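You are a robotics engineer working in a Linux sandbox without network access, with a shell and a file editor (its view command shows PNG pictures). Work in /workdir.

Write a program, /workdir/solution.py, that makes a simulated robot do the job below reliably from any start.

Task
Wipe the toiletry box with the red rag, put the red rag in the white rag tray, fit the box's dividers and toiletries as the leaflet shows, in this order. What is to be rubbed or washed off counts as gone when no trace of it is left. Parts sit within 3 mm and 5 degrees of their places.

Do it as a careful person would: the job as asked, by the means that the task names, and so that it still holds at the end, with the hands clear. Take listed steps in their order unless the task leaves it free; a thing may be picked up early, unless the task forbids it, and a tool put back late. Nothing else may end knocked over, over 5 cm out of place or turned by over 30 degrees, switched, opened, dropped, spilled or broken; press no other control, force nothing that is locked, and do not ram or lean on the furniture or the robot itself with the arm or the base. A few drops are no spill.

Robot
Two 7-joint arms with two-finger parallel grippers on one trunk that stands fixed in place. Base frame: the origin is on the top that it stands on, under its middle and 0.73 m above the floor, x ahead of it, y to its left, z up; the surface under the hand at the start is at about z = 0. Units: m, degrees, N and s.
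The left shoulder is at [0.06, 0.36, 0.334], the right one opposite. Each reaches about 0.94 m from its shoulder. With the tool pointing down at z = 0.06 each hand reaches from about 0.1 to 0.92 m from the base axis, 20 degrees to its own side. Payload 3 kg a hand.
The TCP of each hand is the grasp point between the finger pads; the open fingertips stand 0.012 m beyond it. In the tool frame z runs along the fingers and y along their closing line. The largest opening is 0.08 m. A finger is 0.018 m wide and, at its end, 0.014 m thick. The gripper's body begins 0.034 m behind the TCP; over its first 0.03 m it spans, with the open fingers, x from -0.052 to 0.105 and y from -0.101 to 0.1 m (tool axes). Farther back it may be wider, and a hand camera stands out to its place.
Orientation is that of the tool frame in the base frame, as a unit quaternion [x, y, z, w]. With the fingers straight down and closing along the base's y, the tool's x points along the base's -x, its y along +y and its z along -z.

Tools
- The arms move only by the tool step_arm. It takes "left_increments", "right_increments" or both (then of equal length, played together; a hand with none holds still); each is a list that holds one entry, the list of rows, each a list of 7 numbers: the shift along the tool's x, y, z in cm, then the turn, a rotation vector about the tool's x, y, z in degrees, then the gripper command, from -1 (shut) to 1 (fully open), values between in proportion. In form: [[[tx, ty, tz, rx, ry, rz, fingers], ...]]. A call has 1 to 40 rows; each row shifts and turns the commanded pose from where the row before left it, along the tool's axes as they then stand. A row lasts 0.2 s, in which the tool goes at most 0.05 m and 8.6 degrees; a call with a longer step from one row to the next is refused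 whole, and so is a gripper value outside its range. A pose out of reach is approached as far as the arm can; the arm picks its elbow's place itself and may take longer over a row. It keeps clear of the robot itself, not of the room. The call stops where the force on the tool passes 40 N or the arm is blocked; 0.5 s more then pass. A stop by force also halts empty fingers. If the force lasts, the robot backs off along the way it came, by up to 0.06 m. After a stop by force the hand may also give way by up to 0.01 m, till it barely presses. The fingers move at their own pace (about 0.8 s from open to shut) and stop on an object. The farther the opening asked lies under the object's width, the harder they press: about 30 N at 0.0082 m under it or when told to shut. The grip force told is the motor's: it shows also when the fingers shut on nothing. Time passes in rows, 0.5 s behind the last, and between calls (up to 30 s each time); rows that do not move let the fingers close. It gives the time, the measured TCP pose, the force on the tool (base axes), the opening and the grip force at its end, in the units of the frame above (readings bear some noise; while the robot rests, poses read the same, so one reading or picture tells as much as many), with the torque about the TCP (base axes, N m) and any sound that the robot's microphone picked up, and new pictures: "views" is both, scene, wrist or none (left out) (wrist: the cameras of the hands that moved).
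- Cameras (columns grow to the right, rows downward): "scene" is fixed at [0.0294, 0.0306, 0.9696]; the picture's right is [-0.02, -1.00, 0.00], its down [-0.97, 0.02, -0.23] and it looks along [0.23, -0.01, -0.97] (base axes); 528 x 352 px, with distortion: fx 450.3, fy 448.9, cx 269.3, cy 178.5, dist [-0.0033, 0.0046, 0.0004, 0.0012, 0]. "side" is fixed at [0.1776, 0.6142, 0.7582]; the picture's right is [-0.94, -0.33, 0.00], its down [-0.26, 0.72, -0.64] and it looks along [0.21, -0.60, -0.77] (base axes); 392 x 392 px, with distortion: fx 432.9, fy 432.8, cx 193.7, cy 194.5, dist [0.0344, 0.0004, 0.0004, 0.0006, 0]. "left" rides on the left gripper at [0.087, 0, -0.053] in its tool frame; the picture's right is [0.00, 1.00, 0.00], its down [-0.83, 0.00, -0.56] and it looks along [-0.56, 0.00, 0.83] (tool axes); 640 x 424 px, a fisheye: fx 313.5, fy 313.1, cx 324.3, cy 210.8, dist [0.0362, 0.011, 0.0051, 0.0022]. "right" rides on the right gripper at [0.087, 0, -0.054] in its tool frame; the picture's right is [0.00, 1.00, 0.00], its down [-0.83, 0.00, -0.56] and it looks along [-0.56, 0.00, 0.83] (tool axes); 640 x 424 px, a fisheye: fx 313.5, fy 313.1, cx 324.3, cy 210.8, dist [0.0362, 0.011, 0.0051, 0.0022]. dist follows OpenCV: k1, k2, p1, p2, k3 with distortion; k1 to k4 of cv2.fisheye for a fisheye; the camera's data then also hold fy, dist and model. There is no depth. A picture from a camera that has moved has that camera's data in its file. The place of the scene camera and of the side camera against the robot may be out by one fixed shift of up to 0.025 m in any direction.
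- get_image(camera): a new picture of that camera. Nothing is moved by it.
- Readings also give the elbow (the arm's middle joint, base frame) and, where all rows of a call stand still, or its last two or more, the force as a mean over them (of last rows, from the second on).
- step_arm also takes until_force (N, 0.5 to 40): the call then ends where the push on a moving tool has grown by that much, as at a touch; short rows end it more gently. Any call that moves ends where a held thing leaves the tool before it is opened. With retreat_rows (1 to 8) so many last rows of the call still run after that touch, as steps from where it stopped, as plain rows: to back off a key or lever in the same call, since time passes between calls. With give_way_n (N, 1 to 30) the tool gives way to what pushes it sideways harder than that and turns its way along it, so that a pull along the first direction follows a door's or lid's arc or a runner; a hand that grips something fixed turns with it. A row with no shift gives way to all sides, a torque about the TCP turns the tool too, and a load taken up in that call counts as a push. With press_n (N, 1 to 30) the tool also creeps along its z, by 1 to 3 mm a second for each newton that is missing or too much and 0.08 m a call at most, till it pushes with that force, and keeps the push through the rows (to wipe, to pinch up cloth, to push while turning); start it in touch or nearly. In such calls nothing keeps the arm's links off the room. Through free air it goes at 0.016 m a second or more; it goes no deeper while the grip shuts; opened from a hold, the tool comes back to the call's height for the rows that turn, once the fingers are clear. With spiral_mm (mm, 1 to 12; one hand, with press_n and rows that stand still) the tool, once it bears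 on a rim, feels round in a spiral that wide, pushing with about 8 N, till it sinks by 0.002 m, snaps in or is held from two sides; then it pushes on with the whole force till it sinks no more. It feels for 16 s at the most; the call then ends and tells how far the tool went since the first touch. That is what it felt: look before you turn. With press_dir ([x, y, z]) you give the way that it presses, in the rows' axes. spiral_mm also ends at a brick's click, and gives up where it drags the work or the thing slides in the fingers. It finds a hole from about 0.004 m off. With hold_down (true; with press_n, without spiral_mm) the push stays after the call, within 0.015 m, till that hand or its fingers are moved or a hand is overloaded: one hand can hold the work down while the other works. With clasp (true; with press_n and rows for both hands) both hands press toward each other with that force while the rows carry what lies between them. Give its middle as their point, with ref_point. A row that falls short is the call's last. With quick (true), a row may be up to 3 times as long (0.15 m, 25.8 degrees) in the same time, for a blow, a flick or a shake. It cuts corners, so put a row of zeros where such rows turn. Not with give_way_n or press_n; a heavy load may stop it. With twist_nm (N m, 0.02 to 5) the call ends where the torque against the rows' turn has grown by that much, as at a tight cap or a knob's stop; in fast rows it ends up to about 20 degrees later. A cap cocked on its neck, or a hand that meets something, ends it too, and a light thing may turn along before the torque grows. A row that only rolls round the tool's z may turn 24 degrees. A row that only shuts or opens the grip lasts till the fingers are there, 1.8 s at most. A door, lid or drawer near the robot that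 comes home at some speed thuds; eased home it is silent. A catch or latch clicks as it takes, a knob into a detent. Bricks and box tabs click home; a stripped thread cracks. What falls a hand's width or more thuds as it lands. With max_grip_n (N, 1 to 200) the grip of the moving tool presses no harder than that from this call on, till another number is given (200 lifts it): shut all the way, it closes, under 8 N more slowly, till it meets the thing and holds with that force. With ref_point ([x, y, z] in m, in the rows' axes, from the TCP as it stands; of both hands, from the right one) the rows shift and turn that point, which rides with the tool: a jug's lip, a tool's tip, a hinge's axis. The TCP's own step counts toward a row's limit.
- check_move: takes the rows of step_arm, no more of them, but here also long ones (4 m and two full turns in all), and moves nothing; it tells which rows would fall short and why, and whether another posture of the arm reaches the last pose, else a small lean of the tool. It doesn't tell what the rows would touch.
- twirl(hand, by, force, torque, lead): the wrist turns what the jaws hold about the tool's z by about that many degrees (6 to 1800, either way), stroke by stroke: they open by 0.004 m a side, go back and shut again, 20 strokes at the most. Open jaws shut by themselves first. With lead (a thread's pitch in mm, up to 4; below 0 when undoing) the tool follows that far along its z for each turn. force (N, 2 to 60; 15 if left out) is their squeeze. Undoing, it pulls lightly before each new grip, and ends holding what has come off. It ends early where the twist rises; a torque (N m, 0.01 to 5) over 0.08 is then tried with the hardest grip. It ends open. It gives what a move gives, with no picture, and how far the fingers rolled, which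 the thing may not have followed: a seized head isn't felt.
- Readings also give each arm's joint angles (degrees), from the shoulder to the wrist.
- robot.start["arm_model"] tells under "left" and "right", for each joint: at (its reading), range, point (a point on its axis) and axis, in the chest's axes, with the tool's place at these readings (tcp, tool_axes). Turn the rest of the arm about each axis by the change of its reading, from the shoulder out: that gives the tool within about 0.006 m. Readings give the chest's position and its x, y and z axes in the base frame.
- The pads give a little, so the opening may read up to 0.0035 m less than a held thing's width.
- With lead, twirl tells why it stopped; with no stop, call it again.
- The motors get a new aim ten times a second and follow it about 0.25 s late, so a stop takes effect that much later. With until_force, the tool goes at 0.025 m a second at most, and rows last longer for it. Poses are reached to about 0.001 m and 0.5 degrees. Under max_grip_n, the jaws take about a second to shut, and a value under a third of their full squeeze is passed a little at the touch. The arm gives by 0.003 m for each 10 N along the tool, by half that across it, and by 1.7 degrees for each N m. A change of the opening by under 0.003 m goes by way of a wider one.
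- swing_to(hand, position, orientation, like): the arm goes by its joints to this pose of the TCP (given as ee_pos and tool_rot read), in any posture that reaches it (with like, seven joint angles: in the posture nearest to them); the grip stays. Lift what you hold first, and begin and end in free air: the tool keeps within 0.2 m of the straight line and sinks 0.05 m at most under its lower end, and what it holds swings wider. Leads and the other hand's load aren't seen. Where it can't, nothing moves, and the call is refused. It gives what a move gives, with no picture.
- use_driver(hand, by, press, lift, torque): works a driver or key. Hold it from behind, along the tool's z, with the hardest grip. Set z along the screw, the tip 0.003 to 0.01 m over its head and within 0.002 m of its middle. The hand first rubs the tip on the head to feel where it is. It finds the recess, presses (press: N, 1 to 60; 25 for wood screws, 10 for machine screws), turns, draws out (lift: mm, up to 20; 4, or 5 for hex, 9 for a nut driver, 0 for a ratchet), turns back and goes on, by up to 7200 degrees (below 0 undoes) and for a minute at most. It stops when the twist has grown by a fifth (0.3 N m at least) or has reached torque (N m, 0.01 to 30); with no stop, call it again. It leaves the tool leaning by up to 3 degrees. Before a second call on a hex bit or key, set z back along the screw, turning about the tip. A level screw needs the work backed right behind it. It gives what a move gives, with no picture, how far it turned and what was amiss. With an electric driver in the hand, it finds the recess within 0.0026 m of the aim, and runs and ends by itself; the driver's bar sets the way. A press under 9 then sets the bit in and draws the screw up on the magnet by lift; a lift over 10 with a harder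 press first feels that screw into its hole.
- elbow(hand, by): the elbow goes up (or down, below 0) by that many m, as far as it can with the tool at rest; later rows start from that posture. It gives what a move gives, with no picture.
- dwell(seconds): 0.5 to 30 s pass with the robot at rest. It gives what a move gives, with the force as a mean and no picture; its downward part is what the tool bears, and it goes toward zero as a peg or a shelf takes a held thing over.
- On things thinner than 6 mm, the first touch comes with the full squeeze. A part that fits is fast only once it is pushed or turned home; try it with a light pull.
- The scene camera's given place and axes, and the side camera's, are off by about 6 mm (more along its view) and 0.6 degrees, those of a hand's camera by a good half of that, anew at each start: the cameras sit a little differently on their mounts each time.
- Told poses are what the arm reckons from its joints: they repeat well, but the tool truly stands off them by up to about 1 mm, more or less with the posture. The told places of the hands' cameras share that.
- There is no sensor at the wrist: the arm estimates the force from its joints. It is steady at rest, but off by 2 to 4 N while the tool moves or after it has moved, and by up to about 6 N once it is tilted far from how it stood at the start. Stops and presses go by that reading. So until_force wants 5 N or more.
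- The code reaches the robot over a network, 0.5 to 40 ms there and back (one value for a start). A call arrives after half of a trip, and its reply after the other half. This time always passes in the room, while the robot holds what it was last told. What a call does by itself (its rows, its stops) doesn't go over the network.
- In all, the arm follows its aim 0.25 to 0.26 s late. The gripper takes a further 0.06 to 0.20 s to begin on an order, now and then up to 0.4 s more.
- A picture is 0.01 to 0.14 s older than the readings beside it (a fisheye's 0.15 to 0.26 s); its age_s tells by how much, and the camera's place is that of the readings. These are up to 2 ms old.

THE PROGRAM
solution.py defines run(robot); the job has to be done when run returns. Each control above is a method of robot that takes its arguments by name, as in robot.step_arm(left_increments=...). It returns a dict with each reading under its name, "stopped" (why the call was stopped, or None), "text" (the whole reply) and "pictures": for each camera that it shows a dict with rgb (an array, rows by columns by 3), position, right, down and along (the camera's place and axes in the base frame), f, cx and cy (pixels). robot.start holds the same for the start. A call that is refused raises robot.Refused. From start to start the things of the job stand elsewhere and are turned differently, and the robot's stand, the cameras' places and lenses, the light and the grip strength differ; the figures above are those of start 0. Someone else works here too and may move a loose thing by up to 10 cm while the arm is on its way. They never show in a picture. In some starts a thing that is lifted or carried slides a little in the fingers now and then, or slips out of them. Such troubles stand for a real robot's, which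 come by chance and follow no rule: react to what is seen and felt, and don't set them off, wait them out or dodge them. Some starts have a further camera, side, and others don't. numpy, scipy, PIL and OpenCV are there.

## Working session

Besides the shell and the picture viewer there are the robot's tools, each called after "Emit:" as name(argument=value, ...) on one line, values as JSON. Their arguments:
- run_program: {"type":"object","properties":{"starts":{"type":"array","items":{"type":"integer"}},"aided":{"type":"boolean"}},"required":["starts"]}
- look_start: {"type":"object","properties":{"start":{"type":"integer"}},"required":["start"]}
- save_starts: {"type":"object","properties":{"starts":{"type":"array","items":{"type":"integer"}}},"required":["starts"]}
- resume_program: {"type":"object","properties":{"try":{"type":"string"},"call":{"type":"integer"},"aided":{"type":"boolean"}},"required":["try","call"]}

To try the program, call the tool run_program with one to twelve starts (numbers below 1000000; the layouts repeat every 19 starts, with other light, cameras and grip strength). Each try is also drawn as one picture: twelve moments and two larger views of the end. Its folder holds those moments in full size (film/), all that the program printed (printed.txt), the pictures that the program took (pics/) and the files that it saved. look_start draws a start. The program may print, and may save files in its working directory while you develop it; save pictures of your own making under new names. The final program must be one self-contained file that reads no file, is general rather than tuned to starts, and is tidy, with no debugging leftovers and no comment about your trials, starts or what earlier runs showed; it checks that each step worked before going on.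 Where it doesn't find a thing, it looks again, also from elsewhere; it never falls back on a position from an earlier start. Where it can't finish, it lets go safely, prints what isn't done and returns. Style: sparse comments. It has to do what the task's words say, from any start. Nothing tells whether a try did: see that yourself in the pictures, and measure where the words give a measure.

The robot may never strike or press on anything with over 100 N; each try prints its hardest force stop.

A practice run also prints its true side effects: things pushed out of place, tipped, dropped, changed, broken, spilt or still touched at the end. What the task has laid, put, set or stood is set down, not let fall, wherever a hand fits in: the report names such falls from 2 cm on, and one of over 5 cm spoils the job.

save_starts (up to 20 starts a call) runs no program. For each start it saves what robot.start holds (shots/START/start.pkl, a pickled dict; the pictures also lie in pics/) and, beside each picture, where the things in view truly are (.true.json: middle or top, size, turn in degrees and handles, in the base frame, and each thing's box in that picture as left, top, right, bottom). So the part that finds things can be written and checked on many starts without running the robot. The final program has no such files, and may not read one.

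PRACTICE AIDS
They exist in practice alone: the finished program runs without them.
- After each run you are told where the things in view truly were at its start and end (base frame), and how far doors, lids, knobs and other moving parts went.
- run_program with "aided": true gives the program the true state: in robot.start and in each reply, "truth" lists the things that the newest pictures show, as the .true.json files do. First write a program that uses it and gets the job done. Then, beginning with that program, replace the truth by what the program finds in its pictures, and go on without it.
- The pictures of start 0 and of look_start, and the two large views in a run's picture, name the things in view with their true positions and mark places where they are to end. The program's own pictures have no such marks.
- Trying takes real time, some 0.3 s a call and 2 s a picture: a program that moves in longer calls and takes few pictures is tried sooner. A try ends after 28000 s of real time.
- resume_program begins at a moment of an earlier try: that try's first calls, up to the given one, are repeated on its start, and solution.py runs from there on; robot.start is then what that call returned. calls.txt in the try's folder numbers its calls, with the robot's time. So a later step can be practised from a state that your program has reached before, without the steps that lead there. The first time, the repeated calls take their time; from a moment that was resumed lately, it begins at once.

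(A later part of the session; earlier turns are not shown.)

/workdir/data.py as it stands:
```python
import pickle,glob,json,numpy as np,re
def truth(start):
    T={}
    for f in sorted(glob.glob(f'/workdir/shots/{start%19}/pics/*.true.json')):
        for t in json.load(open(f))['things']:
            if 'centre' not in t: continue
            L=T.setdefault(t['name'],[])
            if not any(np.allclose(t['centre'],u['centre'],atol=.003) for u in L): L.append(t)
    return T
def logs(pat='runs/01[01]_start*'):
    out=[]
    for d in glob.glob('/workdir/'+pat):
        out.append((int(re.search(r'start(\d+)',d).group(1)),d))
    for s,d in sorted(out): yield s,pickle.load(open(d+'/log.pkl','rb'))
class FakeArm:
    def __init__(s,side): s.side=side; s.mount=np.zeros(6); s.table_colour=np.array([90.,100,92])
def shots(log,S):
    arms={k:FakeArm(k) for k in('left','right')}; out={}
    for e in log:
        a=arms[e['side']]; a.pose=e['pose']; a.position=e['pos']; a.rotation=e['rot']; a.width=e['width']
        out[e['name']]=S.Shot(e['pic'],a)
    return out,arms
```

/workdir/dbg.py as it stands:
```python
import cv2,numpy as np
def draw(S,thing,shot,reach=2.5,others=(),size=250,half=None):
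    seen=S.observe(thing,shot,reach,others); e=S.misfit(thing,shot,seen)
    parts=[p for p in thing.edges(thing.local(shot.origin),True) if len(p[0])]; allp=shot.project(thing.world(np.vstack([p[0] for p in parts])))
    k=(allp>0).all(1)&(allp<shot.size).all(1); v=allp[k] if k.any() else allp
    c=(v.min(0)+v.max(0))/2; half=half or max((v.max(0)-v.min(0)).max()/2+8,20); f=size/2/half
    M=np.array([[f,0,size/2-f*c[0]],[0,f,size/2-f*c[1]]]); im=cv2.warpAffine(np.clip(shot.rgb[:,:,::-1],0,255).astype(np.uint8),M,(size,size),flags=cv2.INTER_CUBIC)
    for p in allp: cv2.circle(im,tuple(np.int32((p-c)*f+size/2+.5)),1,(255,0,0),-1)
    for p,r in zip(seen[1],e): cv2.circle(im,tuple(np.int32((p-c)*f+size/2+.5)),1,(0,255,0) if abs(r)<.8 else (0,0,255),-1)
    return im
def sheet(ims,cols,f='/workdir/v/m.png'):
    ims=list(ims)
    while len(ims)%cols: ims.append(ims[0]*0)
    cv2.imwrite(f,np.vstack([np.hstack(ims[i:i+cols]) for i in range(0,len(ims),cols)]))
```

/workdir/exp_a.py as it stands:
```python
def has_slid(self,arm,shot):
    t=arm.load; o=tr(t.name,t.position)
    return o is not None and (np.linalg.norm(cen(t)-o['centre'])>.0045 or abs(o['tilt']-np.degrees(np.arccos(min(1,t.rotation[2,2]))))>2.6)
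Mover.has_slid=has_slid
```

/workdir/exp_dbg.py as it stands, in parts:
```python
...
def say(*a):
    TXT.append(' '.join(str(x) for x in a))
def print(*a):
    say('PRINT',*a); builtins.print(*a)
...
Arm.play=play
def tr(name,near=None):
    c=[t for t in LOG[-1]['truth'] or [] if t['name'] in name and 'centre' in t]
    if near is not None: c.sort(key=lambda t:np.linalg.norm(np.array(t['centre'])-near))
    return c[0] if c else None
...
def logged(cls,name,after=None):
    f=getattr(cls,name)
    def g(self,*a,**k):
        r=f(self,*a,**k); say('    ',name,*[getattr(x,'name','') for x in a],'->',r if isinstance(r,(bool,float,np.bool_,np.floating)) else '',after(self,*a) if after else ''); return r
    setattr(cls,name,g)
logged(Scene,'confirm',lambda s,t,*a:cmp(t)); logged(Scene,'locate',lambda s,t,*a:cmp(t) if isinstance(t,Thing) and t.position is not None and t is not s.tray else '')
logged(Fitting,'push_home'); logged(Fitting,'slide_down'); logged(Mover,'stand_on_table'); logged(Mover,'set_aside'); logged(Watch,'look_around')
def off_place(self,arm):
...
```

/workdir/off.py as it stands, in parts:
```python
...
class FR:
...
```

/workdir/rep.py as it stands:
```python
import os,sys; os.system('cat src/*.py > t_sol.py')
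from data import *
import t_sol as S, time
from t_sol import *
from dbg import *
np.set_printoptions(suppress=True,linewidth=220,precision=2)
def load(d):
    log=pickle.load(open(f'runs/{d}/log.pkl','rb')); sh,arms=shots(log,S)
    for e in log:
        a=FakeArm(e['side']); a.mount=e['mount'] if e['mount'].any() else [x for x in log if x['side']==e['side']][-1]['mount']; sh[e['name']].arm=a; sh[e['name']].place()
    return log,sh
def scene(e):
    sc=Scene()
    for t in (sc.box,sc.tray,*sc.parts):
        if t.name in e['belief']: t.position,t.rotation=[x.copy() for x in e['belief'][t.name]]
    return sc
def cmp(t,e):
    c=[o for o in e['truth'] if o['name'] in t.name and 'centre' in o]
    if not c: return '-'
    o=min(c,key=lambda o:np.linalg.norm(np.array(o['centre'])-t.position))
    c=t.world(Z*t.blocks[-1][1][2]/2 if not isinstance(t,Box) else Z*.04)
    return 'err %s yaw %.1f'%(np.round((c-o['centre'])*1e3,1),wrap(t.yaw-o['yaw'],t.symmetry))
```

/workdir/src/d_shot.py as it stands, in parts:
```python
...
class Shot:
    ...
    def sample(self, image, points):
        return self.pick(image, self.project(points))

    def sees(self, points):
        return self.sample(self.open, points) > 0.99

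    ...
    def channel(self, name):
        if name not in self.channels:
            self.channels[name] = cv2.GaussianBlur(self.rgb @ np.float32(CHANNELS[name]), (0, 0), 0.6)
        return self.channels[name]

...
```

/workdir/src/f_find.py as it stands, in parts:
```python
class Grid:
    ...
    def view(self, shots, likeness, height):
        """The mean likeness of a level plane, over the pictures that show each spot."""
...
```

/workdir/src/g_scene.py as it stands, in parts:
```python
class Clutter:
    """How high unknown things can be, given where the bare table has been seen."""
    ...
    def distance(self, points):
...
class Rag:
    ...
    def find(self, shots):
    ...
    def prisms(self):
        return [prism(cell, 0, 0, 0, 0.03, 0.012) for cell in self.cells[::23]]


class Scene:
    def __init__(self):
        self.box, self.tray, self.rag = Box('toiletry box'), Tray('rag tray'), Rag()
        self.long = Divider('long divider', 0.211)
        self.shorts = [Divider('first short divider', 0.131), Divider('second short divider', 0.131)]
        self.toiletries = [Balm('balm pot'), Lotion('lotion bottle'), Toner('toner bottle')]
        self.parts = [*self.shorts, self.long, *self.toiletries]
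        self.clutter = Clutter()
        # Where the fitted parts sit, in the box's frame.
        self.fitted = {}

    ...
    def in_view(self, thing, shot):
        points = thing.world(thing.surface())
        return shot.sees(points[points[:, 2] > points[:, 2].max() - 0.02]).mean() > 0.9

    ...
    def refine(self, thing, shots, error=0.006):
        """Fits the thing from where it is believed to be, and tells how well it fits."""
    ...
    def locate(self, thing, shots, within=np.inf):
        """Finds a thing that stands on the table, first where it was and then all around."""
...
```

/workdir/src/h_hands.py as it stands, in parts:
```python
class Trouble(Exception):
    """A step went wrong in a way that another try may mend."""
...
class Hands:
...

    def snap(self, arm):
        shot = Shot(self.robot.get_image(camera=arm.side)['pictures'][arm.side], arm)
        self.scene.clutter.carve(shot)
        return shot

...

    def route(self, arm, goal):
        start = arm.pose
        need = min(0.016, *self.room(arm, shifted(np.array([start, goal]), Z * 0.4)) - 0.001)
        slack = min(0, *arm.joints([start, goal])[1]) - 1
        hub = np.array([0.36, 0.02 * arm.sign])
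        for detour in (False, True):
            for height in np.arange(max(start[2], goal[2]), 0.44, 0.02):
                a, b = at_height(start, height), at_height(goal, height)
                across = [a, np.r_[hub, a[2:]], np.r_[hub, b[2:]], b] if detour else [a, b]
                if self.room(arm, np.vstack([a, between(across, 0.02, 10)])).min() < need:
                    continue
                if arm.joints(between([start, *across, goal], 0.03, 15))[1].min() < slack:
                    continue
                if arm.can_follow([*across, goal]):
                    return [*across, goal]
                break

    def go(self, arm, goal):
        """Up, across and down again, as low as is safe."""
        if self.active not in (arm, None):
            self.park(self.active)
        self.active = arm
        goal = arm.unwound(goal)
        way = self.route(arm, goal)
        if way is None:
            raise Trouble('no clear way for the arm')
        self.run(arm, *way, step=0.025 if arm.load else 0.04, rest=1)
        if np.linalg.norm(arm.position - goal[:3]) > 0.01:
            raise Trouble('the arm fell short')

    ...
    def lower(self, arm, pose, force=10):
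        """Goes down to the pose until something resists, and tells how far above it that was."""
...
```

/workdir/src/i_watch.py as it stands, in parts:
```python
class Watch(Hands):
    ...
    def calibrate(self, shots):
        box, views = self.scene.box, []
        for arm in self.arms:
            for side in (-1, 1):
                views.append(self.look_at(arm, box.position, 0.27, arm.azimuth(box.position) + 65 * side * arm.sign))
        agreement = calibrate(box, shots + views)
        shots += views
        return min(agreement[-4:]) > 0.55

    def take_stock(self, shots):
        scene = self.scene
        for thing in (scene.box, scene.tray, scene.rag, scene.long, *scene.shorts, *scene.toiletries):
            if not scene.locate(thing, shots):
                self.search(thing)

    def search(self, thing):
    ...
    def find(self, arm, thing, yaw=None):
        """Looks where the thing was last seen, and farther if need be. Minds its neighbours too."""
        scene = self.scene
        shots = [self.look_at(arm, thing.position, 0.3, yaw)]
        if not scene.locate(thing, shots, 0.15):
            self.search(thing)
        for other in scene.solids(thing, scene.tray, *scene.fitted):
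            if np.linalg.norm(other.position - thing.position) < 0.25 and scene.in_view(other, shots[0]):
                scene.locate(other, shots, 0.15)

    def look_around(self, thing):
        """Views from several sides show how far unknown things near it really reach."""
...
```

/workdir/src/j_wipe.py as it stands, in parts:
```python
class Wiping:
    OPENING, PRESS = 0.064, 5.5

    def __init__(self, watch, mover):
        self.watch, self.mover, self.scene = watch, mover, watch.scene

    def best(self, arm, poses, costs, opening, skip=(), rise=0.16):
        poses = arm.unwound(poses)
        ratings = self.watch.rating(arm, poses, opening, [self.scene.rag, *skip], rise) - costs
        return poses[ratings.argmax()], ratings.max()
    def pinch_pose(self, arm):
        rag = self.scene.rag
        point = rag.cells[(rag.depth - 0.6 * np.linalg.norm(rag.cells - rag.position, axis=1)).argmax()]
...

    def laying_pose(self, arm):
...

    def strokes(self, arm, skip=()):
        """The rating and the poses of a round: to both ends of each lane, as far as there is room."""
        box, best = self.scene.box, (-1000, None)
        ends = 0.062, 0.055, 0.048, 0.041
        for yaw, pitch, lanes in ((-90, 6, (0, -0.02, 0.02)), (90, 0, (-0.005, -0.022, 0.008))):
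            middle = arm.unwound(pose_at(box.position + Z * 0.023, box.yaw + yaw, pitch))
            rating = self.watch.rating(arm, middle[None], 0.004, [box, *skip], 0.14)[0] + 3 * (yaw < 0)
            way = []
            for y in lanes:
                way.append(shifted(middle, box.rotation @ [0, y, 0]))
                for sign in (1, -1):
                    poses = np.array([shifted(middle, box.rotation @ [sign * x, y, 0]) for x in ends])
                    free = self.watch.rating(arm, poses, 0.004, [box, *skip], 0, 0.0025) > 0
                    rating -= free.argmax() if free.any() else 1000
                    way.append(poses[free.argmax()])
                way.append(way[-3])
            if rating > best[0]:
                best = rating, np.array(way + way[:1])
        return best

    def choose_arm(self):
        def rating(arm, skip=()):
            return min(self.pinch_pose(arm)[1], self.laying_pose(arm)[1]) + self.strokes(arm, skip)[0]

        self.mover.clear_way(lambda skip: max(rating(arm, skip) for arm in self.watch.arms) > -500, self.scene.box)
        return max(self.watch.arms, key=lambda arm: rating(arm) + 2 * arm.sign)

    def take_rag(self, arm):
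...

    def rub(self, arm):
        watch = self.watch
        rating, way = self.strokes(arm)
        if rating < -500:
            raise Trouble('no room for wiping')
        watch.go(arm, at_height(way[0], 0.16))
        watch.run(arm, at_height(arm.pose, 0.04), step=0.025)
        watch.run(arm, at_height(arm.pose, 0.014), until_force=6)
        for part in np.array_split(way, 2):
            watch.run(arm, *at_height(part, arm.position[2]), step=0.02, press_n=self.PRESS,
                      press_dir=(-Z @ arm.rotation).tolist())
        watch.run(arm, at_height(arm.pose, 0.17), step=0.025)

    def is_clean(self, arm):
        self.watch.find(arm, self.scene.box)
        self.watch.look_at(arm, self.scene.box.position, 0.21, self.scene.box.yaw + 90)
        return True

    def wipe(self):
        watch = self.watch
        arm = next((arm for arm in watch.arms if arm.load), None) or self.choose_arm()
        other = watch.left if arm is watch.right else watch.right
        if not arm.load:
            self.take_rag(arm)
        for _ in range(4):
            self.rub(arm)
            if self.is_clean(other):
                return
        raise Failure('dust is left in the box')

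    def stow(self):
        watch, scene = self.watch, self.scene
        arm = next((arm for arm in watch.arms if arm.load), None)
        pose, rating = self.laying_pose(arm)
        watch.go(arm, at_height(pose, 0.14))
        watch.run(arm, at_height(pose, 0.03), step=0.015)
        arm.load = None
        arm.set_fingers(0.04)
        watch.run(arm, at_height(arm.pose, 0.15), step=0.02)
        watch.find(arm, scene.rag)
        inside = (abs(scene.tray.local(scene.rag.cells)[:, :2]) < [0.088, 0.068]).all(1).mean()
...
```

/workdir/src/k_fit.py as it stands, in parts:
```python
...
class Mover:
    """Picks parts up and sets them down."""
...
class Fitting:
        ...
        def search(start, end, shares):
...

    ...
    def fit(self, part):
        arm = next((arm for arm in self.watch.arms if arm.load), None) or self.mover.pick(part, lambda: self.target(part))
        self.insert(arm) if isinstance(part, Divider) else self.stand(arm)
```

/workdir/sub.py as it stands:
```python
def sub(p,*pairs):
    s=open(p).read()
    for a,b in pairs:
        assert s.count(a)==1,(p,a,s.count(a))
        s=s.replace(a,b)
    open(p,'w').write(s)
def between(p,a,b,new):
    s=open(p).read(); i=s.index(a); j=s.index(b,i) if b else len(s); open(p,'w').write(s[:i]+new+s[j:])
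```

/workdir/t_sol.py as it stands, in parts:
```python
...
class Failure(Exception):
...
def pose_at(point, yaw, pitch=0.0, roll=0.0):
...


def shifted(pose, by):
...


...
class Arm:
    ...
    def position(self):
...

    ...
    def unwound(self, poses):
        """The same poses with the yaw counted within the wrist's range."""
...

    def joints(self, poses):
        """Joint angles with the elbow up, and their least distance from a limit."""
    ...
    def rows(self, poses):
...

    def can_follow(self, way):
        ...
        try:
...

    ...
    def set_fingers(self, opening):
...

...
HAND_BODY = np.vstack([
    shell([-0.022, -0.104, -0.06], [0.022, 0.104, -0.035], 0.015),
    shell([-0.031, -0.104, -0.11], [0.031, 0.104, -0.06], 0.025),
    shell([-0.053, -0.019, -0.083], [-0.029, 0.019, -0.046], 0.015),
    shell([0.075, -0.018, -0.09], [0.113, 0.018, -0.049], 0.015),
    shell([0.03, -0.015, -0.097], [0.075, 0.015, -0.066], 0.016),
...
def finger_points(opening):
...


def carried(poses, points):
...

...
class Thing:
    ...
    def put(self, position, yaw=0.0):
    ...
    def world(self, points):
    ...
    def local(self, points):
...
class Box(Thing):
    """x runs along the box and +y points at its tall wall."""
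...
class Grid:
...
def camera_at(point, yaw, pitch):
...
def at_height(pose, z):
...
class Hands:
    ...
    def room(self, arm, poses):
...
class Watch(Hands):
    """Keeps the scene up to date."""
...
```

```bash
cd /workdir && cat > dust.py <<'E'
from rep import *
FLOOR=Grid([-.1,-.06],[.1,.06],.001).points+Z*.006
def speckle(box,shot):
    pts=box.world(FLOOR); l=np.log(shot.sample(shot.channel('any'),pts)+4)
    d=ndimage.gaussian_filter(l,(.7,.7))-ndimage.gaussian_filter(l,(2.5,.7))
    return np.clip(d,-.03,.03)
ims=[]
f=lambda v:cv2.applyColorMap(np.uint8(np.clip(v.T,0,1)*255),cv2.COLORMAP_JET)
for run in sys.argv[1:]:
    log,sh=load(run); bs=[]
    for k in (3,4,5,6):
        sc=scene(log[7]); sc.refine(sc.box,[sh[k]]); bs.append(speckle(sc.box,sh[k]))
    B=np.mean(bs,0); row=[]
    for k in [6]+[e['name'] for e in log[8:] if e['tag']=='look_at<find' and sc.in_view(sc.box,sh[e['name']])][:7]:
        sc=scene(log[max(k,7)]); sc.locate(sc.box,[sh[k]]); A=speckle(sc.box,sh[k])
        R=ndimage.gaussian_filter(A*B,7)/(ndimage.gaussian_filter(B*B,7)+2e-5)
        t=lambda i,j:(A*B)[i:j,20:100].sum()/(B*B)[i:j,20:100].sum()
        print(run,k,np.array([t(i,i+25) for i in range(25,175,25)]))
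        rgb=np.clip(sh[k].sample(sh[k].rgb,sc.box.world(FLOOR)).transpose(1,0,2)[:,:,::-1]*1.2,0,255).astype(np.uint8)
        row.append(np.vstack([rgb,f(R)]))
    ims+=row+[row[0]*0]*(8-len(row))
sheet(ims,8)
E
python3 dust.py 018_start5 018_start9 018_start1
```

```text
018_start5 6 [1.08 1.05 1.06 1.05 1.1  1.04]
018_start5 8 [1.12 0.8  0.78 0.82 0.92 1.02]
018_start5 9 [1.11 0.33 0.17 0.31 0.67 1.05]
018_start5 10 [1.07 0.33 0.08 0.04 0.54 0.96]
018_start5 11 [1.1  0.39 0.13 0.05 0.46 1.01]
018_start5 12 [0.74 0.29 0.05 0.06 0.37 0.66]
018_start5 13 [0.74 0.27 0.1  0.04 0.16 0.18]
018_start5 14 [0.03 0.06 0.09 0.03 0.05 0.02]
018_start9 6 [0.83 0.86 0.91 0.99 1.02 1.02]
018_start1 6 [0.89 0.92 0.99 1.04 1.25 1.31]
018_start1 8 [0.11 0.08 0.06 0.05 0.1  0.11]
018_start1 9 [0.03 0.05 0.1  0.04 0.06 0.01]
018_start1 10 [0.03 0.05 0.11 0.06 0.06 0.01]
018_start1 11 [0.02 0.02 0.07 0.05 0.06 0.01]
```

View /workdir/v/m.png

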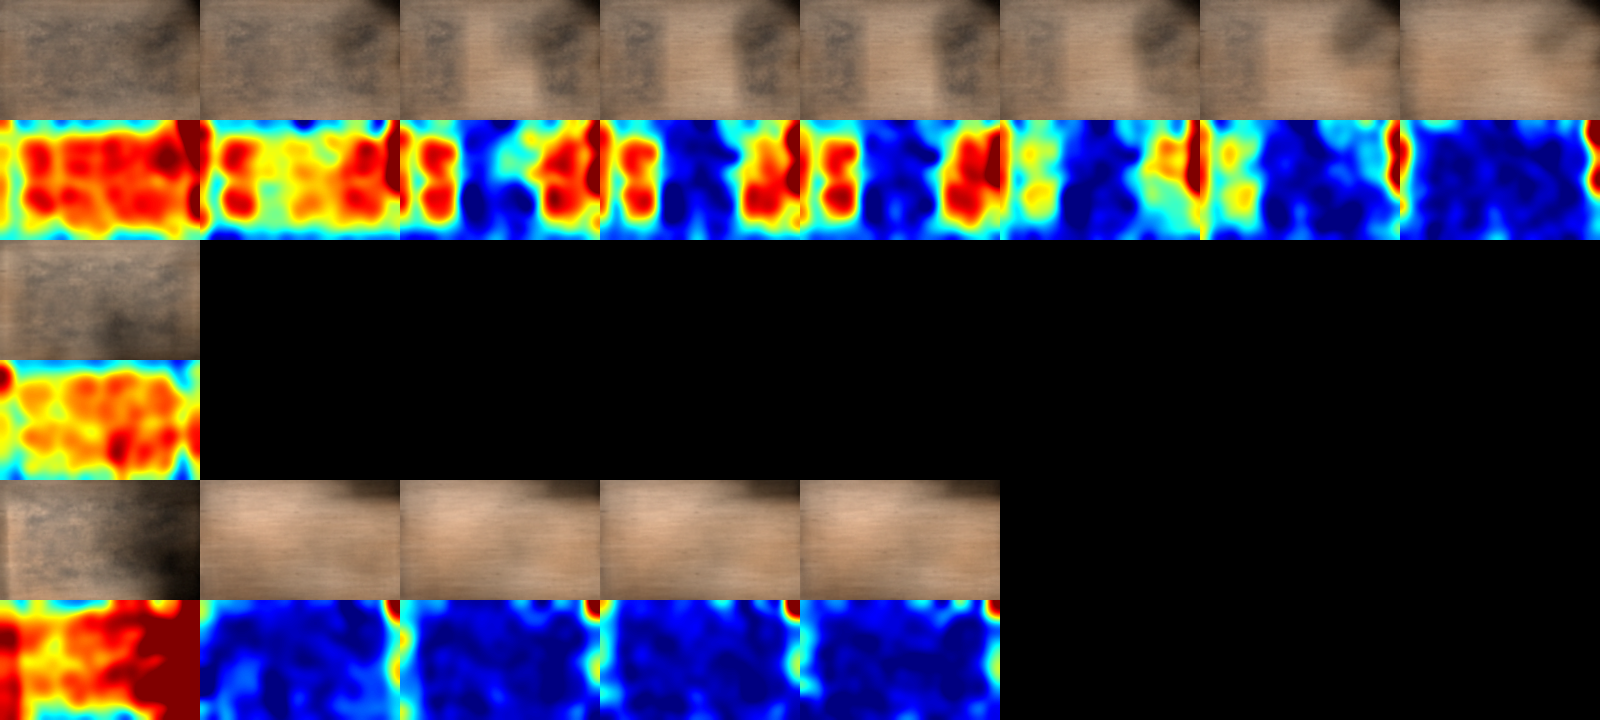

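```bash
cd /workdir && sed -i "s/ and sc.in_view(sc.box,sh\[e\['name'\]\])//; s/np.array(\[t(i,i+25) for i in range(25,175,25)\])/np.array([t(i,j) for j in (22,60) for i in range(24,176,38)]),sh[k].sees(sc.box.world(FLOOR[24:176,22:98])).mean()/; s/t=lambda i,j:.*/t=lambda i,j:(A*B)[i:i+38,j:j+38].sum()\/(B*B)[i:i+38,j:j+38].sum()/" dust.py && python3 dust.py 018_start5 018_start9 018_start1 017_start5 017_start1 | cut -c5-; cat off2.py | head -30; grep -A3 "^t.*snap 7" runs/018_start9/trace.txt | head -3
```

```text
start5 6 [1.07 1.08 1.09 1.13 1.08 1.06 1.03 0.98] 1.0
start5 8 [1.1  0.78 0.79 1.05 1.11 0.7  0.88 0.99] 1.0
start5 9 [1.11 0.19 0.57 1.03 1.1  0.01 0.1  1.02] 1.0
start5 10 [ 1.07  0.11  0.1   0.86  1.1  -0.03  0.09  1.04] 1.0
start5 11 [1.09 0.14 0.07 0.93 1.14 0.03 0.06 1.03] 1.0
start5 12 [ 0.71  0.13  0.09  0.8   0.82 -0.06  0.09  0.52] 1.0
start5 13 [0.7  0.11 0.05 0.32 0.8  0.04 0.06 0.08] 1.0
start5 14 [0.03 0.07 0.01 0.03 0.08 0.09 0.05 0.02] 1.0
start9 6 [0.82 0.9  0.95 0.98 0.87 0.89 1.05 1.05] 1.0
start9 8 [0.46 0.11 0.12 0.43 1.05 1.1  0.96 1.03] 1.0
start9 9 [0.1  0.09 0.1  0.12 1.06 1.1  1.   1.06] 1.0
start9 10 [0.13 0.1  0.08 0.09 1.05 1.1  0.97 1.  ] 1.0
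start9 11 [0.05 0.08 0.04 0.1  0.61 0.   0.03 0.49] 1.0
start9 12 [ 0.07  0.06  0.04  0.08  0.12  0.08 -0.02 -0.06] 1.0
start1 6 [0.89 0.96 1.04 1.29 0.89 0.97 1.14 1.35] 1.0
start1 8 [0.01 0.07 0.06 0.04 0.25 0.03 0.05 0.17] 1.0
start1 9 [0.02 0.06 0.04 0.02 0.05 0.1  0.04 0.01] 1.0
start1 10 [ 0.03  0.08  0.07  0.04  0.04  0.08  0.04 -0.01] 1.0
start1 11 [0.02 0.06 0.06 0.01 0.03 0.03 0.03 0.01] 1.0
start5 6 [1.08 1.09 1.07 1.14 1.04 1.04 1.06 1.01] 1.0
start5 8 [0.08 0.08 0.05 0.03 0.1  0.13 0.06 0.  ] 1.0
start5 10 [ 0.05 -0.14 -0.18  0.3  -0.13  0.   -0.13 -0.15] 0.7370152354570637
start1 6 [0.93 0.97 1.09 1.18 0.92 0.93 1.03 1.34] 1.0
start1 8 [0.44 0.11 0.05 0.03 0.52 0.03 0.01 0.01] 1.0
start1 10 [0. 0. 0. 0. 0. 0. 0. 0.] 0.0
from off import *
W=pickle.load(open('v/scenes.pkl','rb'))
only=[int(a) for a in sys.argv[1:]]
for s,sc in W.items():
    if only and s not in only: continue
    t0=time.time()
    w=Watch(FR(s)); w.scene=sc; m=Mover(w); wi=Wiping(w,m); f=Fitting(w,m); out=[]; w.look_around=lambda t:out.append('LOOK')
    def aside(th):
        for spot in m.free_spots(th)[:40:4]:
            if m.plan(th,spot,th.yaw):
                out.append('ASIDE %s->%s'%(th.name[:4],spot[:2].round(2))); th.put(spot,th.yaw); return True
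        out.append('NOSPOT '+th.name[:4]); return False
    m.set_aside=aside
    try:
        a=wi.choose_arm(); out.append('wipe %s %s'%(a.side[0],[(int(wi.pinch_pose(a)[1]),int(wi.laying_pose(a)[1]),int(wi.strokes(a)[0])) for a in w.arms]))
    except Trouble as e: out.append('WIPE FAIL %s'%[(int(wi.pinch_pose(a)[1]),int(wi.laying_pose(a)[1]),int(wi.strokes(a)[0]),int(wi.strokes(a,sc.toiletries)[0])) for a in w.arms])
    sc.rag.cells=sc.rag.cells-sc.rag.position+sc.tray.position
    for p in sc.parts:
        try:
            m.clear_way(lambda skip:m.plan(p,*f.target(p),skip),p)
            a,g,pose=m.plan(p,*f.target(p))
            out.append('%s:%s p%d h%.0f g%.0f'%(p.name[:3],a.side[0],pose[4],1e3*(pose[2]-p.position[2]),1e3*sc.clearance(pose[None],g.width+.018,[p])[0]))
        except Trouble: out.append('FAIL '+p.name)
        p.put(*f.target(p)); sc.fitted[p]=(np.array(f.places[p][0]),turn(f.places[p][1]))
    print(s,round(time.time()-t0),' | '.join(out),flush=True)
t62 snap 7 look_at<find right [294.2 331.5 208.3] [225.  34.   0.] w79.9 
     locate rag   -> True 
t68   play right 2 {'until_force': 6} [327.9 352.9  15.2] F [ 0.7 -0.2  0.9] w64.1 stopped in row 2 (right hand): the force on the tool changed by as much as was asked; the 
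```

```bash
cd /workdir && cat off.py | head -40; tail -8 runs/017_start1/calls.txt; cat > t1.py <<'E'
from off import *
W=pickle.load(open('v/scenes.pkl','rb'))
w=Watch(FR(1)); w.scene=W[1]; arm=w.right
start=arm.unwound(np.array([.2718,.3047,.2319,90,10,0])); goal=arm.unwound(camera_at(np.array([.36,-.22,.45]),0,34)); print(start,goal)
a,b=at_height(start,goal[2]),goal
for across in ([a,b],[a,np.r_[.36,-.02,a[2:]],np.r_[.36,-.02,b[2:]],b]):
    P=between([start,*across,goal],.03,15); print(arm.joints(P)[1].round(), w.room(arm,P).round(3))
print(arm.joints([start,goal]))
E
python3 t1.py
```

```text
# offline: scene from the logs, planner checks
import os,sys; os.system('cat src/*.py > t_sol.py')
from data import *
import t_sol as S, time
from t_sol import *
np.set_printoptions(suppress=True,linewidth=220,precision=3)
class FR:
    class Refused(Exception): pass
    def __init__(s,k): s.start=pickle.load(open(f'shots/{k}/start.pkl','rb'))
def build(s,log):
    w=Watch(FR(s)); sh,arms=shots(log,S); sc=w.scene
    use=[sh[k] for k in 's0 s1 s2 box0 box1 lbox0 lbox1'.split()]
    for x in use: sc.clutter.carve(x)
    sc.box.put(*candidates(sc.box,use[:3],True,count=1)[0][1:]); calibrate(sc.box,use)
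    ok=[sc.locate(t,use) for t in (sc.box,sc.tray,sc.rag,sc.long,*sc.shorts,*sc.toiletries)]
    return w,ok
def cmap(sc):
    h=(sc.clutter.shape()*np.arange(1,30)).max(2).astype(float)
    im=cv2.applyColorMap(np.uint8(h*8.5),cv2.COLORMAP_JET); im[h==0]=0
    im=cv2.resize(im,None,fx=3,fy=3,interpolation=cv2.INTER_NEAREST)
    for t in sc.solids():
        for p in t.world(t.surface()):
            i,j=((p[:2]-[-.1,-.75])/.01*3+1).astype(int); im[i,j]=255
    for p in sc.rag.cells[::5]:
        i,j=((p[:2]-[-.1,-.75])/.01*3+1).astype(int); im[i,j]=(255,0,255)
    return im[::-1,::-1]
if __name__=='__main__':
    from dbg import sheet
    ims=[];W={}
    for s,log in logs():
        t=time.time(); w,ok=build(s,log); print(s,all(ok) or ok,round(time.time()-t,1)); ims.append(cmap(w.scene)); W[s]=w.scene
    pickle.dump(W,open('v/scenes.pkl','wb')); sheet(ims,3)
59 120.7 s step_arm
60 122.0 s step_arm
61 123.9 s step_arm
62 124.0 s check_move
63 126.3 s step_arm
64 126.3 s get_image
65 126.5 s check_move
66 126.5 s check_move
[ 0.272  0.305  0.232 90.    10.     0.   ] [ 0.402 -0.22   0.357  0.    34.     0.   ]
[22. 22. 22. 22. 19. 25. 27. 29. 32. 35. 39. 42. 46. 49. 53. 57. 58. 56. 54. 52. 51. 50. 49. 49. 49.] [0.04 0.04 0.04 0.04 0.04 0.04 0.04 0.04 0.04 0.04 0.04 0.04 0.04 0.04 0.04 0.04 0.04 0.04 0.04 0.04 0.04 0.04 0.04 0.04 0.04]
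[22. 22. 22. 22. 19. 25. 26. 29. 32. 34. 36. 39. 42. 45. 48. 50. 46. 50. 53. 57. 59. 60. 60. 58. 56. 54. 52. 51. 50. 49. 49. 49.] [0.04 0.04 0.04 0.04 0.04 0.04 0.04 0.04 0.04 0.04 0.04 0.04 0.04 0.04 0.04 0.04 0.04 0.04 0.04 0.04 0.04 0.04 0.04 0.04 0.04 0.04 0.04 0.04 0.04 0.04 0.04 0.04]
(array([[ 73.078,  38.375,   0.   ,  75.482,  -2.983,  75.724, -15.948],
       [ 16.752, -10.863,   0.   , 125.222,   9.381,  98.374,  15.385]]), array([22.344, 48.778]))
```

```bash
cd /workdir
python3 - <<'E'
from sub import *
between('src/h_hands.py',"    def route(self","    def go(self",'''    def route(self, arm, goal):
        start = arm.pose
        need = min(0.016, *self.room(arm, shifted(np.array([start, goal]), Z * 0.4)) - 0.001)
        slack = min(0, *arm.joints([start, goal])[1]) - 1
        hub = np.array([0.36, 0.02 * arm.sign])
        for detour in (False, True):
            refusals = 0
            for height in np.arange(min(start[2], goal[2]), 0.44, 0.02):
                a, b = at_height(start, max(height, start[2])), at_height(goal, max(height, goal[2]))
                across = [a, np.r_[hub, a[2:]], np.r_[hub, b[2:]], b] if detour else [a, b]
                if self.room(arm, np.vstack([a, between(across, 0.02, 10)])).min() < need:
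                    continue
                if arm.joints(between([start, *across, goal], 0.03, 15))[1].min() < slack:
                    continue
                if arm.can_follow([*across, goal]):
                    return [*across, goal]
                refusals += 1
                if refusals == 3:
                    break

''')
between('src/j_wipe.py',"    def strokes(self","    def choose_arm",'''    def strokes(self, arm, skip=()):
        """The rating and the poses of a round: twice to both ends of each lane, as far as there is room."""
        box, best = self.scene.box, (-1000, None)
        # How far out, and how much the outer end of the palm is raised.
        ends = (0.062, 0), (0.056, 0), (0.06, 10), (0.06, 20), (0.05, 0), (0.05, 20), (0.043, 0), (0.043, 20)
        for side, pitch, lanes in ((1, 6, (0, -0.02, 0.02)), (-1, 0, (-0.005, -0.022, 0.008))):
            def pose(x, y, roll=0):
                lift = 0.014 * abs(np.sin(np.radians(roll)))
                return pose_at(box.world([x, y, self.LEVEL + lift]), box.yaw - 90 * side, pitch, roll * side)

            rating = self.watch.rating(arm, arm.unwound([pose(0, 0)]), 0.004, [box, *skip], 0.14)[0] + 3 * (side > 0)
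            way = []
            for y in lanes:
                way.append(pose(0, y))
                for sign in (1, -1):
                    poses = arm.unwound([pose(sign * x, y, sign * roll) for x, roll in ends])
                    free = self.watch.rating(arm, poses, 0.004, [box, *skip], 0, 0.0025) > 0
                    rating -= free.argmax() if free.any() else 1000
                    x, roll = sign * np.array(ends[free.argmax()])
                    way += [pose(x, y, roll), pose(0.55 * x, y, 0.55 * roll), pose(x, y, roll), pose(0, y)]
            if rating > best[0]:
                best = rating, arm.unwound(way + way[:1])
        return best

''')
between('src/j_wipe.py',"    def rub(self",None,'''    def rub(self, arm):
        watch = self.watch
        rating, way = self.strokes(arm)
        if rating < -500:
            raise Trouble('no room for wiping')
        watch.go(arm, at_height(way[0], 0.16))
        if watch.lower(arm, at_height(arm.pose, 0.04)) > 0.004:
            raise Trouble('the hand met something above the floor of the box')
        watch.run(arm, at_height(arm.pose, 0.014), until_force=6)
        for part in np.array_split(way, 4):
            watch.run(arm, *shifted(part, Z * (arm.position[2] - self.LEVEL)), step=0.02, press_n=self.PRESS,
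                      press_dir=(-Z @ arm.rotation).tolist())
        watch.run(arm, at_height(arm.pose, 0.17), step=0.025)

    def dust_left(self, arm):
        """The most dust in any part of the floor, as a share of what was there at first."""
        box = self.scene.box
        for turned in (90, -90, 0):
            shot = self.watch.find(arm, box, box.yaw + turned)
            if shot and shot.sees(box.world(DUSTY_FLOOR)).all():
                before, now = (v.reshape(4, 38, 2, 38) for v in (self.scene.dust, speckle(box, shot)))
                return ((before * now).sum((1, 3)) / (before * before).sum((1, 3))).max()
        raise Trouble('the floor of the box cannot be seen')

    def wipe(self):
        watch = self.watch
        arm = watch.holder() or self.choose_arm()
        if not arm.load:
            self.take_rag(arm)
            watch.find(watch.other(arm), self.scene.box)
        # A round after the last one that shows dust takes off what is too faint to see.
        was_clean = False
        for _ in range(7):
            self.rub(arm)
            clean = self.dust_left(watch.other(arm)) < 0.2
            if clean and was_clean:
                return
            was_clean = clean
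        raise Failure('dust is left in the box')

    def is_stowed(self, arm):
        scene = self.scene
        shot = self.watch.find(arm, scene.tray, scene.tray.yaw + 90)
        if not (shot and scene.locate(scene.rag, [shot])):
            self.watch.search(scene.rag)
        return (abs(scene.tray.local(scene.rag.cells)[:, :2]) < [0.088, 0.068]).all(1).mean() > 0.97

    def stow(self):
        watch, scene = self.watch, self.scene
        arm = watch.holder()
        if not arm:
            arm = max(watch.arms, key=lambda a: min(self.pinch_pose(a)[1], self.laying_pose(a)[1]))
            self.take_rag(arm)
        watch.find(watch.other(arm), scene.tray)
        pose, rating = self.laying_pose(arm)
        if rating < -500:
            raise Trouble('the rag tray is out of reach')
        watch.go(arm, at_height(pose, 0.14))
        watch.lower(arm, at_height(pose, 0.03))
        arm.load = None
        arm.set_fingers(0.04)
        watch.run(arm, at_height(arm.pose, 0.15), step=0.02)
        if not self.is_stowed(arm):
            raise Trouble('the rag is not wholly in its tray')
''')
sub('src/j_wipe.py',("    OPENING, PRESS = 0.064, 5.5","    OPENING, PRESS, LEVEL = 0.064, 5.5, 0.023"))
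sub('src/h_hands.py',("    def snap(self, arm):","""    def other(self, arm):
        return self.left if arm is self.right else self.right

    def holder(self):
        return next((arm for arm in self.arms if arm.load), None)

    def snap(self, arm):"""))
sub('src/k_fit.py',("next((arm for arm in self.watch.arms if arm.load), None) or","self.watch.holder() or"))
sub('src/i_watch.py',("""        shots += views
""","""        shots += views
        self.scene.dust = np.mean([speckle(box, view) * view.sees(box.world(DUSTY_FLOOR)) for view in views], 0)
"""),
("""        \"\"\"Looks where the thing was last seen, and farther if need be. Minds its neighbours too.\"\"\"
""","""        \"\"\"Looks where the thing was last seen, and farther if need be. Minds its neighbours too.

        Gives the picture, if the thing was found in it.
        \"\"\"
"""),
("""            self.search(thing)
        for other""","""            return self.search(thing)
        for other"""),
("""                scene.locate(other, shots, 0.15)
""","""                scene.locate(other, shots, 0.15)
        return shots[0]
"""))
open('src/f_find.py','a').write('''

DUSTY_FLOOR = Grid([-0.0755, -0.0375], [0.076, 0.038], 0.001).points + Z * Box.FLOOR


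def speckle(box, shot):
    """The fine pattern on the box's floor, without the wood's grain, which runs lengthwise."""
    light = np.log(shot.sample(shot.channel('any'), box.world(DUSTY_FLOOR)) + 4)
    return np.clip(ndimage.gaussian_filter(light, 0.7) - ndimage.gaussian_filter(light, (2.5, 0.7)), -0.03, 0.03)
''')
sub('src/g_scene.py',("        self.clutter = Clutter()\n","        self.clutter, self.dust = Clutter(), None\n"))
sub('exp_dbg.py',("logged(Fitting,'push_home');","logged(Wiping,'dust_left'); logged(Wiping,'is_stowed'); logged(Fitting,'push_home');"),
("def tr(name","""def can_follow(self,way):
    poses = between([self.pose, *way], 0.12, 30.0)
    try: reply = self.robot.check_move(**{f'{self.side}_increments': [self.rows(poses)]})
    except self.robot.Refused as e:
        say('   check refused',e); return False
    if f'{self.side} hand would fall short' in reply:
        say('   check',self.side,self.pose.round(2),way[-1].round(2),reply[:260]); return False
    return True
Arm.can_follow=can_follow
def tr(name"""))
E
cat > t1.py <<'E'
from off import *
W=pickle.load(open('v/scenes.pkl','rb'))
for s,sc in W.items():
    w=Watch(FR(s)); w.scene=sc; wi=Wiping(w,Mover(w)); o=[]
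    for a in w.arms:
        r,way=wi.strokes(a)
        o.append((int(r),None if way is None else [(int(1e3*sc.box.local(p[:3])[0]),int(p[5])) for p in way[[1,5,10,14,19,23]]]))
    print(s,*o)
E
python3 t1.py
```

```text
1 (14, [(62, 0), (-60, -20), (62, 0), (-60, -20), (61, 0), (-56, 0)]) (17, [(62, 0), (-60, 10), (62, 0), (-60, 20), (62, 0), (-62, 0)])
2 (14, [(60, -10), (-62, 0), (60, -10), (-62, 0), (62, 0), (-62, 0)]) (26, [(62, 0), (-62, 0), (62, 0), (-62, 0), (62, 0), (-62, 0)])
3 (4, [(59, -10), (-59, 10), (59, -10), (-59, 10), (59, -10), (-59, 10)]) (18, [(59, 10), (-61, 0), (59, 10), (-61, 0), (59, 10), (-61, 0)])
4 (-1000, None) (23, [(61, 0), (-61, 0), (62, 0), (-62, 0), (62, 0), (-61, 0)])
5 (24, [(62, 0), (-61, 0), (61, 0), (-62, 0), (62, 0), (-61, 0)]) (23, [(62, 0), (-61, 0), (62, 0), (-61, 0), (62, 0), (-61, 0)])
6 (-1000, None) (24, [(62, 0), (-55, 0), (61, 0), (-56, 0), (61, 0), (-62, 0)])
8 (21, [(61, 0), (-61, 0), (61, 0), (-61, 0), (61, 0), (-61, 0)]) (26, [(61, 0), (-61, 0), (61, 0), (-61, 0), (61, 0), (-62, 0)])
9 (13, [(62, 0), (-60, -10), (62, 0), (-60, -10), (62, 0), (-60, -10)]) (26, [(62, 0), (-62, 0), (62, 0), (-62, 0), (62, 0), (-62, 0)])
10 (15, [(61, 0), (-59, -10), (61, 0), (-61, 0), (62, 0), (-59, -10)]) (23, [(62, 0), (-62, 0), (62, 0), (-62, 0), (61, 0), (-61, 0)])
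11 (22, [(61, 0), (-62, 0), (61, 0), (-62, 0), (61, 0), (-61, 0)]) (23, [(61, 0), (-62, 0), (61, 0), (-62, 0), (61, 0), (-61, 0)])
13 (-1000, None) (22, [(61, 0), (-61, 0), (59, 20), (-61, 0), (61, 0), (-61, 0)])
14 (23, [(62, 0), (-62, 0), (62, 0), (-62, 0), (62, 0), (-61, 0)]) (21, [(62, 0), (-62, 0), (62, 0), (-62, 0), (62, 0), (-61, 0)])
16 (20, [(62, 0), (-62, 0), (62, 0), (-62, 0), (62, 0), (-62, 0)]) (24, [(62, 0), (-62, 0), (62, 0), (-62, 0), (62, 0), (-62, 0)])
17 (-1000, None) (23, [(62, 0), (-62, 0), (62, 0), (-62, 0), (62, 0), (-62, 0)])
18 (23, [(62, 0), (-62, 0), (62, 0), (-61, 0), (62, 0), (-62, 0)]) (23, [(62, 0), (-62, 0), (62, 0), (-62, 0), (62, 0), (-62, 0)])
```

```bash
cd /workdir && cat > t1.py <<'E'
from off import *
b=Box('b'); b.put([0,0,0],0)
for side,pitches,lanes in ((1,(6,8,10,12,14),(0,-.02,.02)),(-1,(-4,0,4),(-.005,-.022,.008))):
  for pitch in pitches:
    o=[]
    for roll in (0,10,20):
      for y in lanes:
        P=np.array([pose_at([.06*k,y,.0205+.014*abs(np.sin(np.radians(roll)))*abs(k)],-90*side,pitch,roll*side*k) for k in np.linspace(-1,1,41)])
        o.append(distance(carried(P,np.vstack([HAND_BODY,finger_points(.004)])),b.prisms()).min()*1e3)
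    print(side,pitch,np.round(o,1))
E
python3 t1.py
```

```text
1 6 [-2.9 -0.3  3.  -3.9 -0.3  2.8 -4.4 -0.3  2. ]
1 8 [-0.5  2.1  2.1 -1.9  1.6  2.1 -2.7 -1.2  1.5]
1 10 [ 1.1  1.1  1.1  0.4  1.1  1.1 -0.9  1.1  1.1]
1 12 [0.2 0.2 0.2 0.2 0.2 0.2 0.2 0.2 0.2]
1 14 [-0.9 -0.9 -0.9 -0.9 -0.9 -0.9 -0.9 -0.9 -0.9]
-1 -4 [3.9 3.9 3.9 3.5 3.5 3.5 2.7 2.7 2.7]
-1 0 [5.5 5.5 5.  5.  5.  5.  4.2 4.2 4.2]
-1 4 [3.9 3.9 1.1 3.5 3.5 0.9 2.7 2.7 0.9]
```

```bash
cd /workdir && python3 - <<'E'
from sub import *
sub('src/j_wipe.py',("((1, 6, (0, -0.02, 0.02)), (-1, 0, (-0.005, -0.022, 0.008)))","((1, 10, (0, -0.02, 0.02)), (-1, 0, (0, -0.02, 0.012)))"),(" + 3 * (side > 0)",""))
E
cat src/*.py exp_dbg.py exp_a.py > solution.py && python3 -c "import solution"
```

```text
(no output)
```

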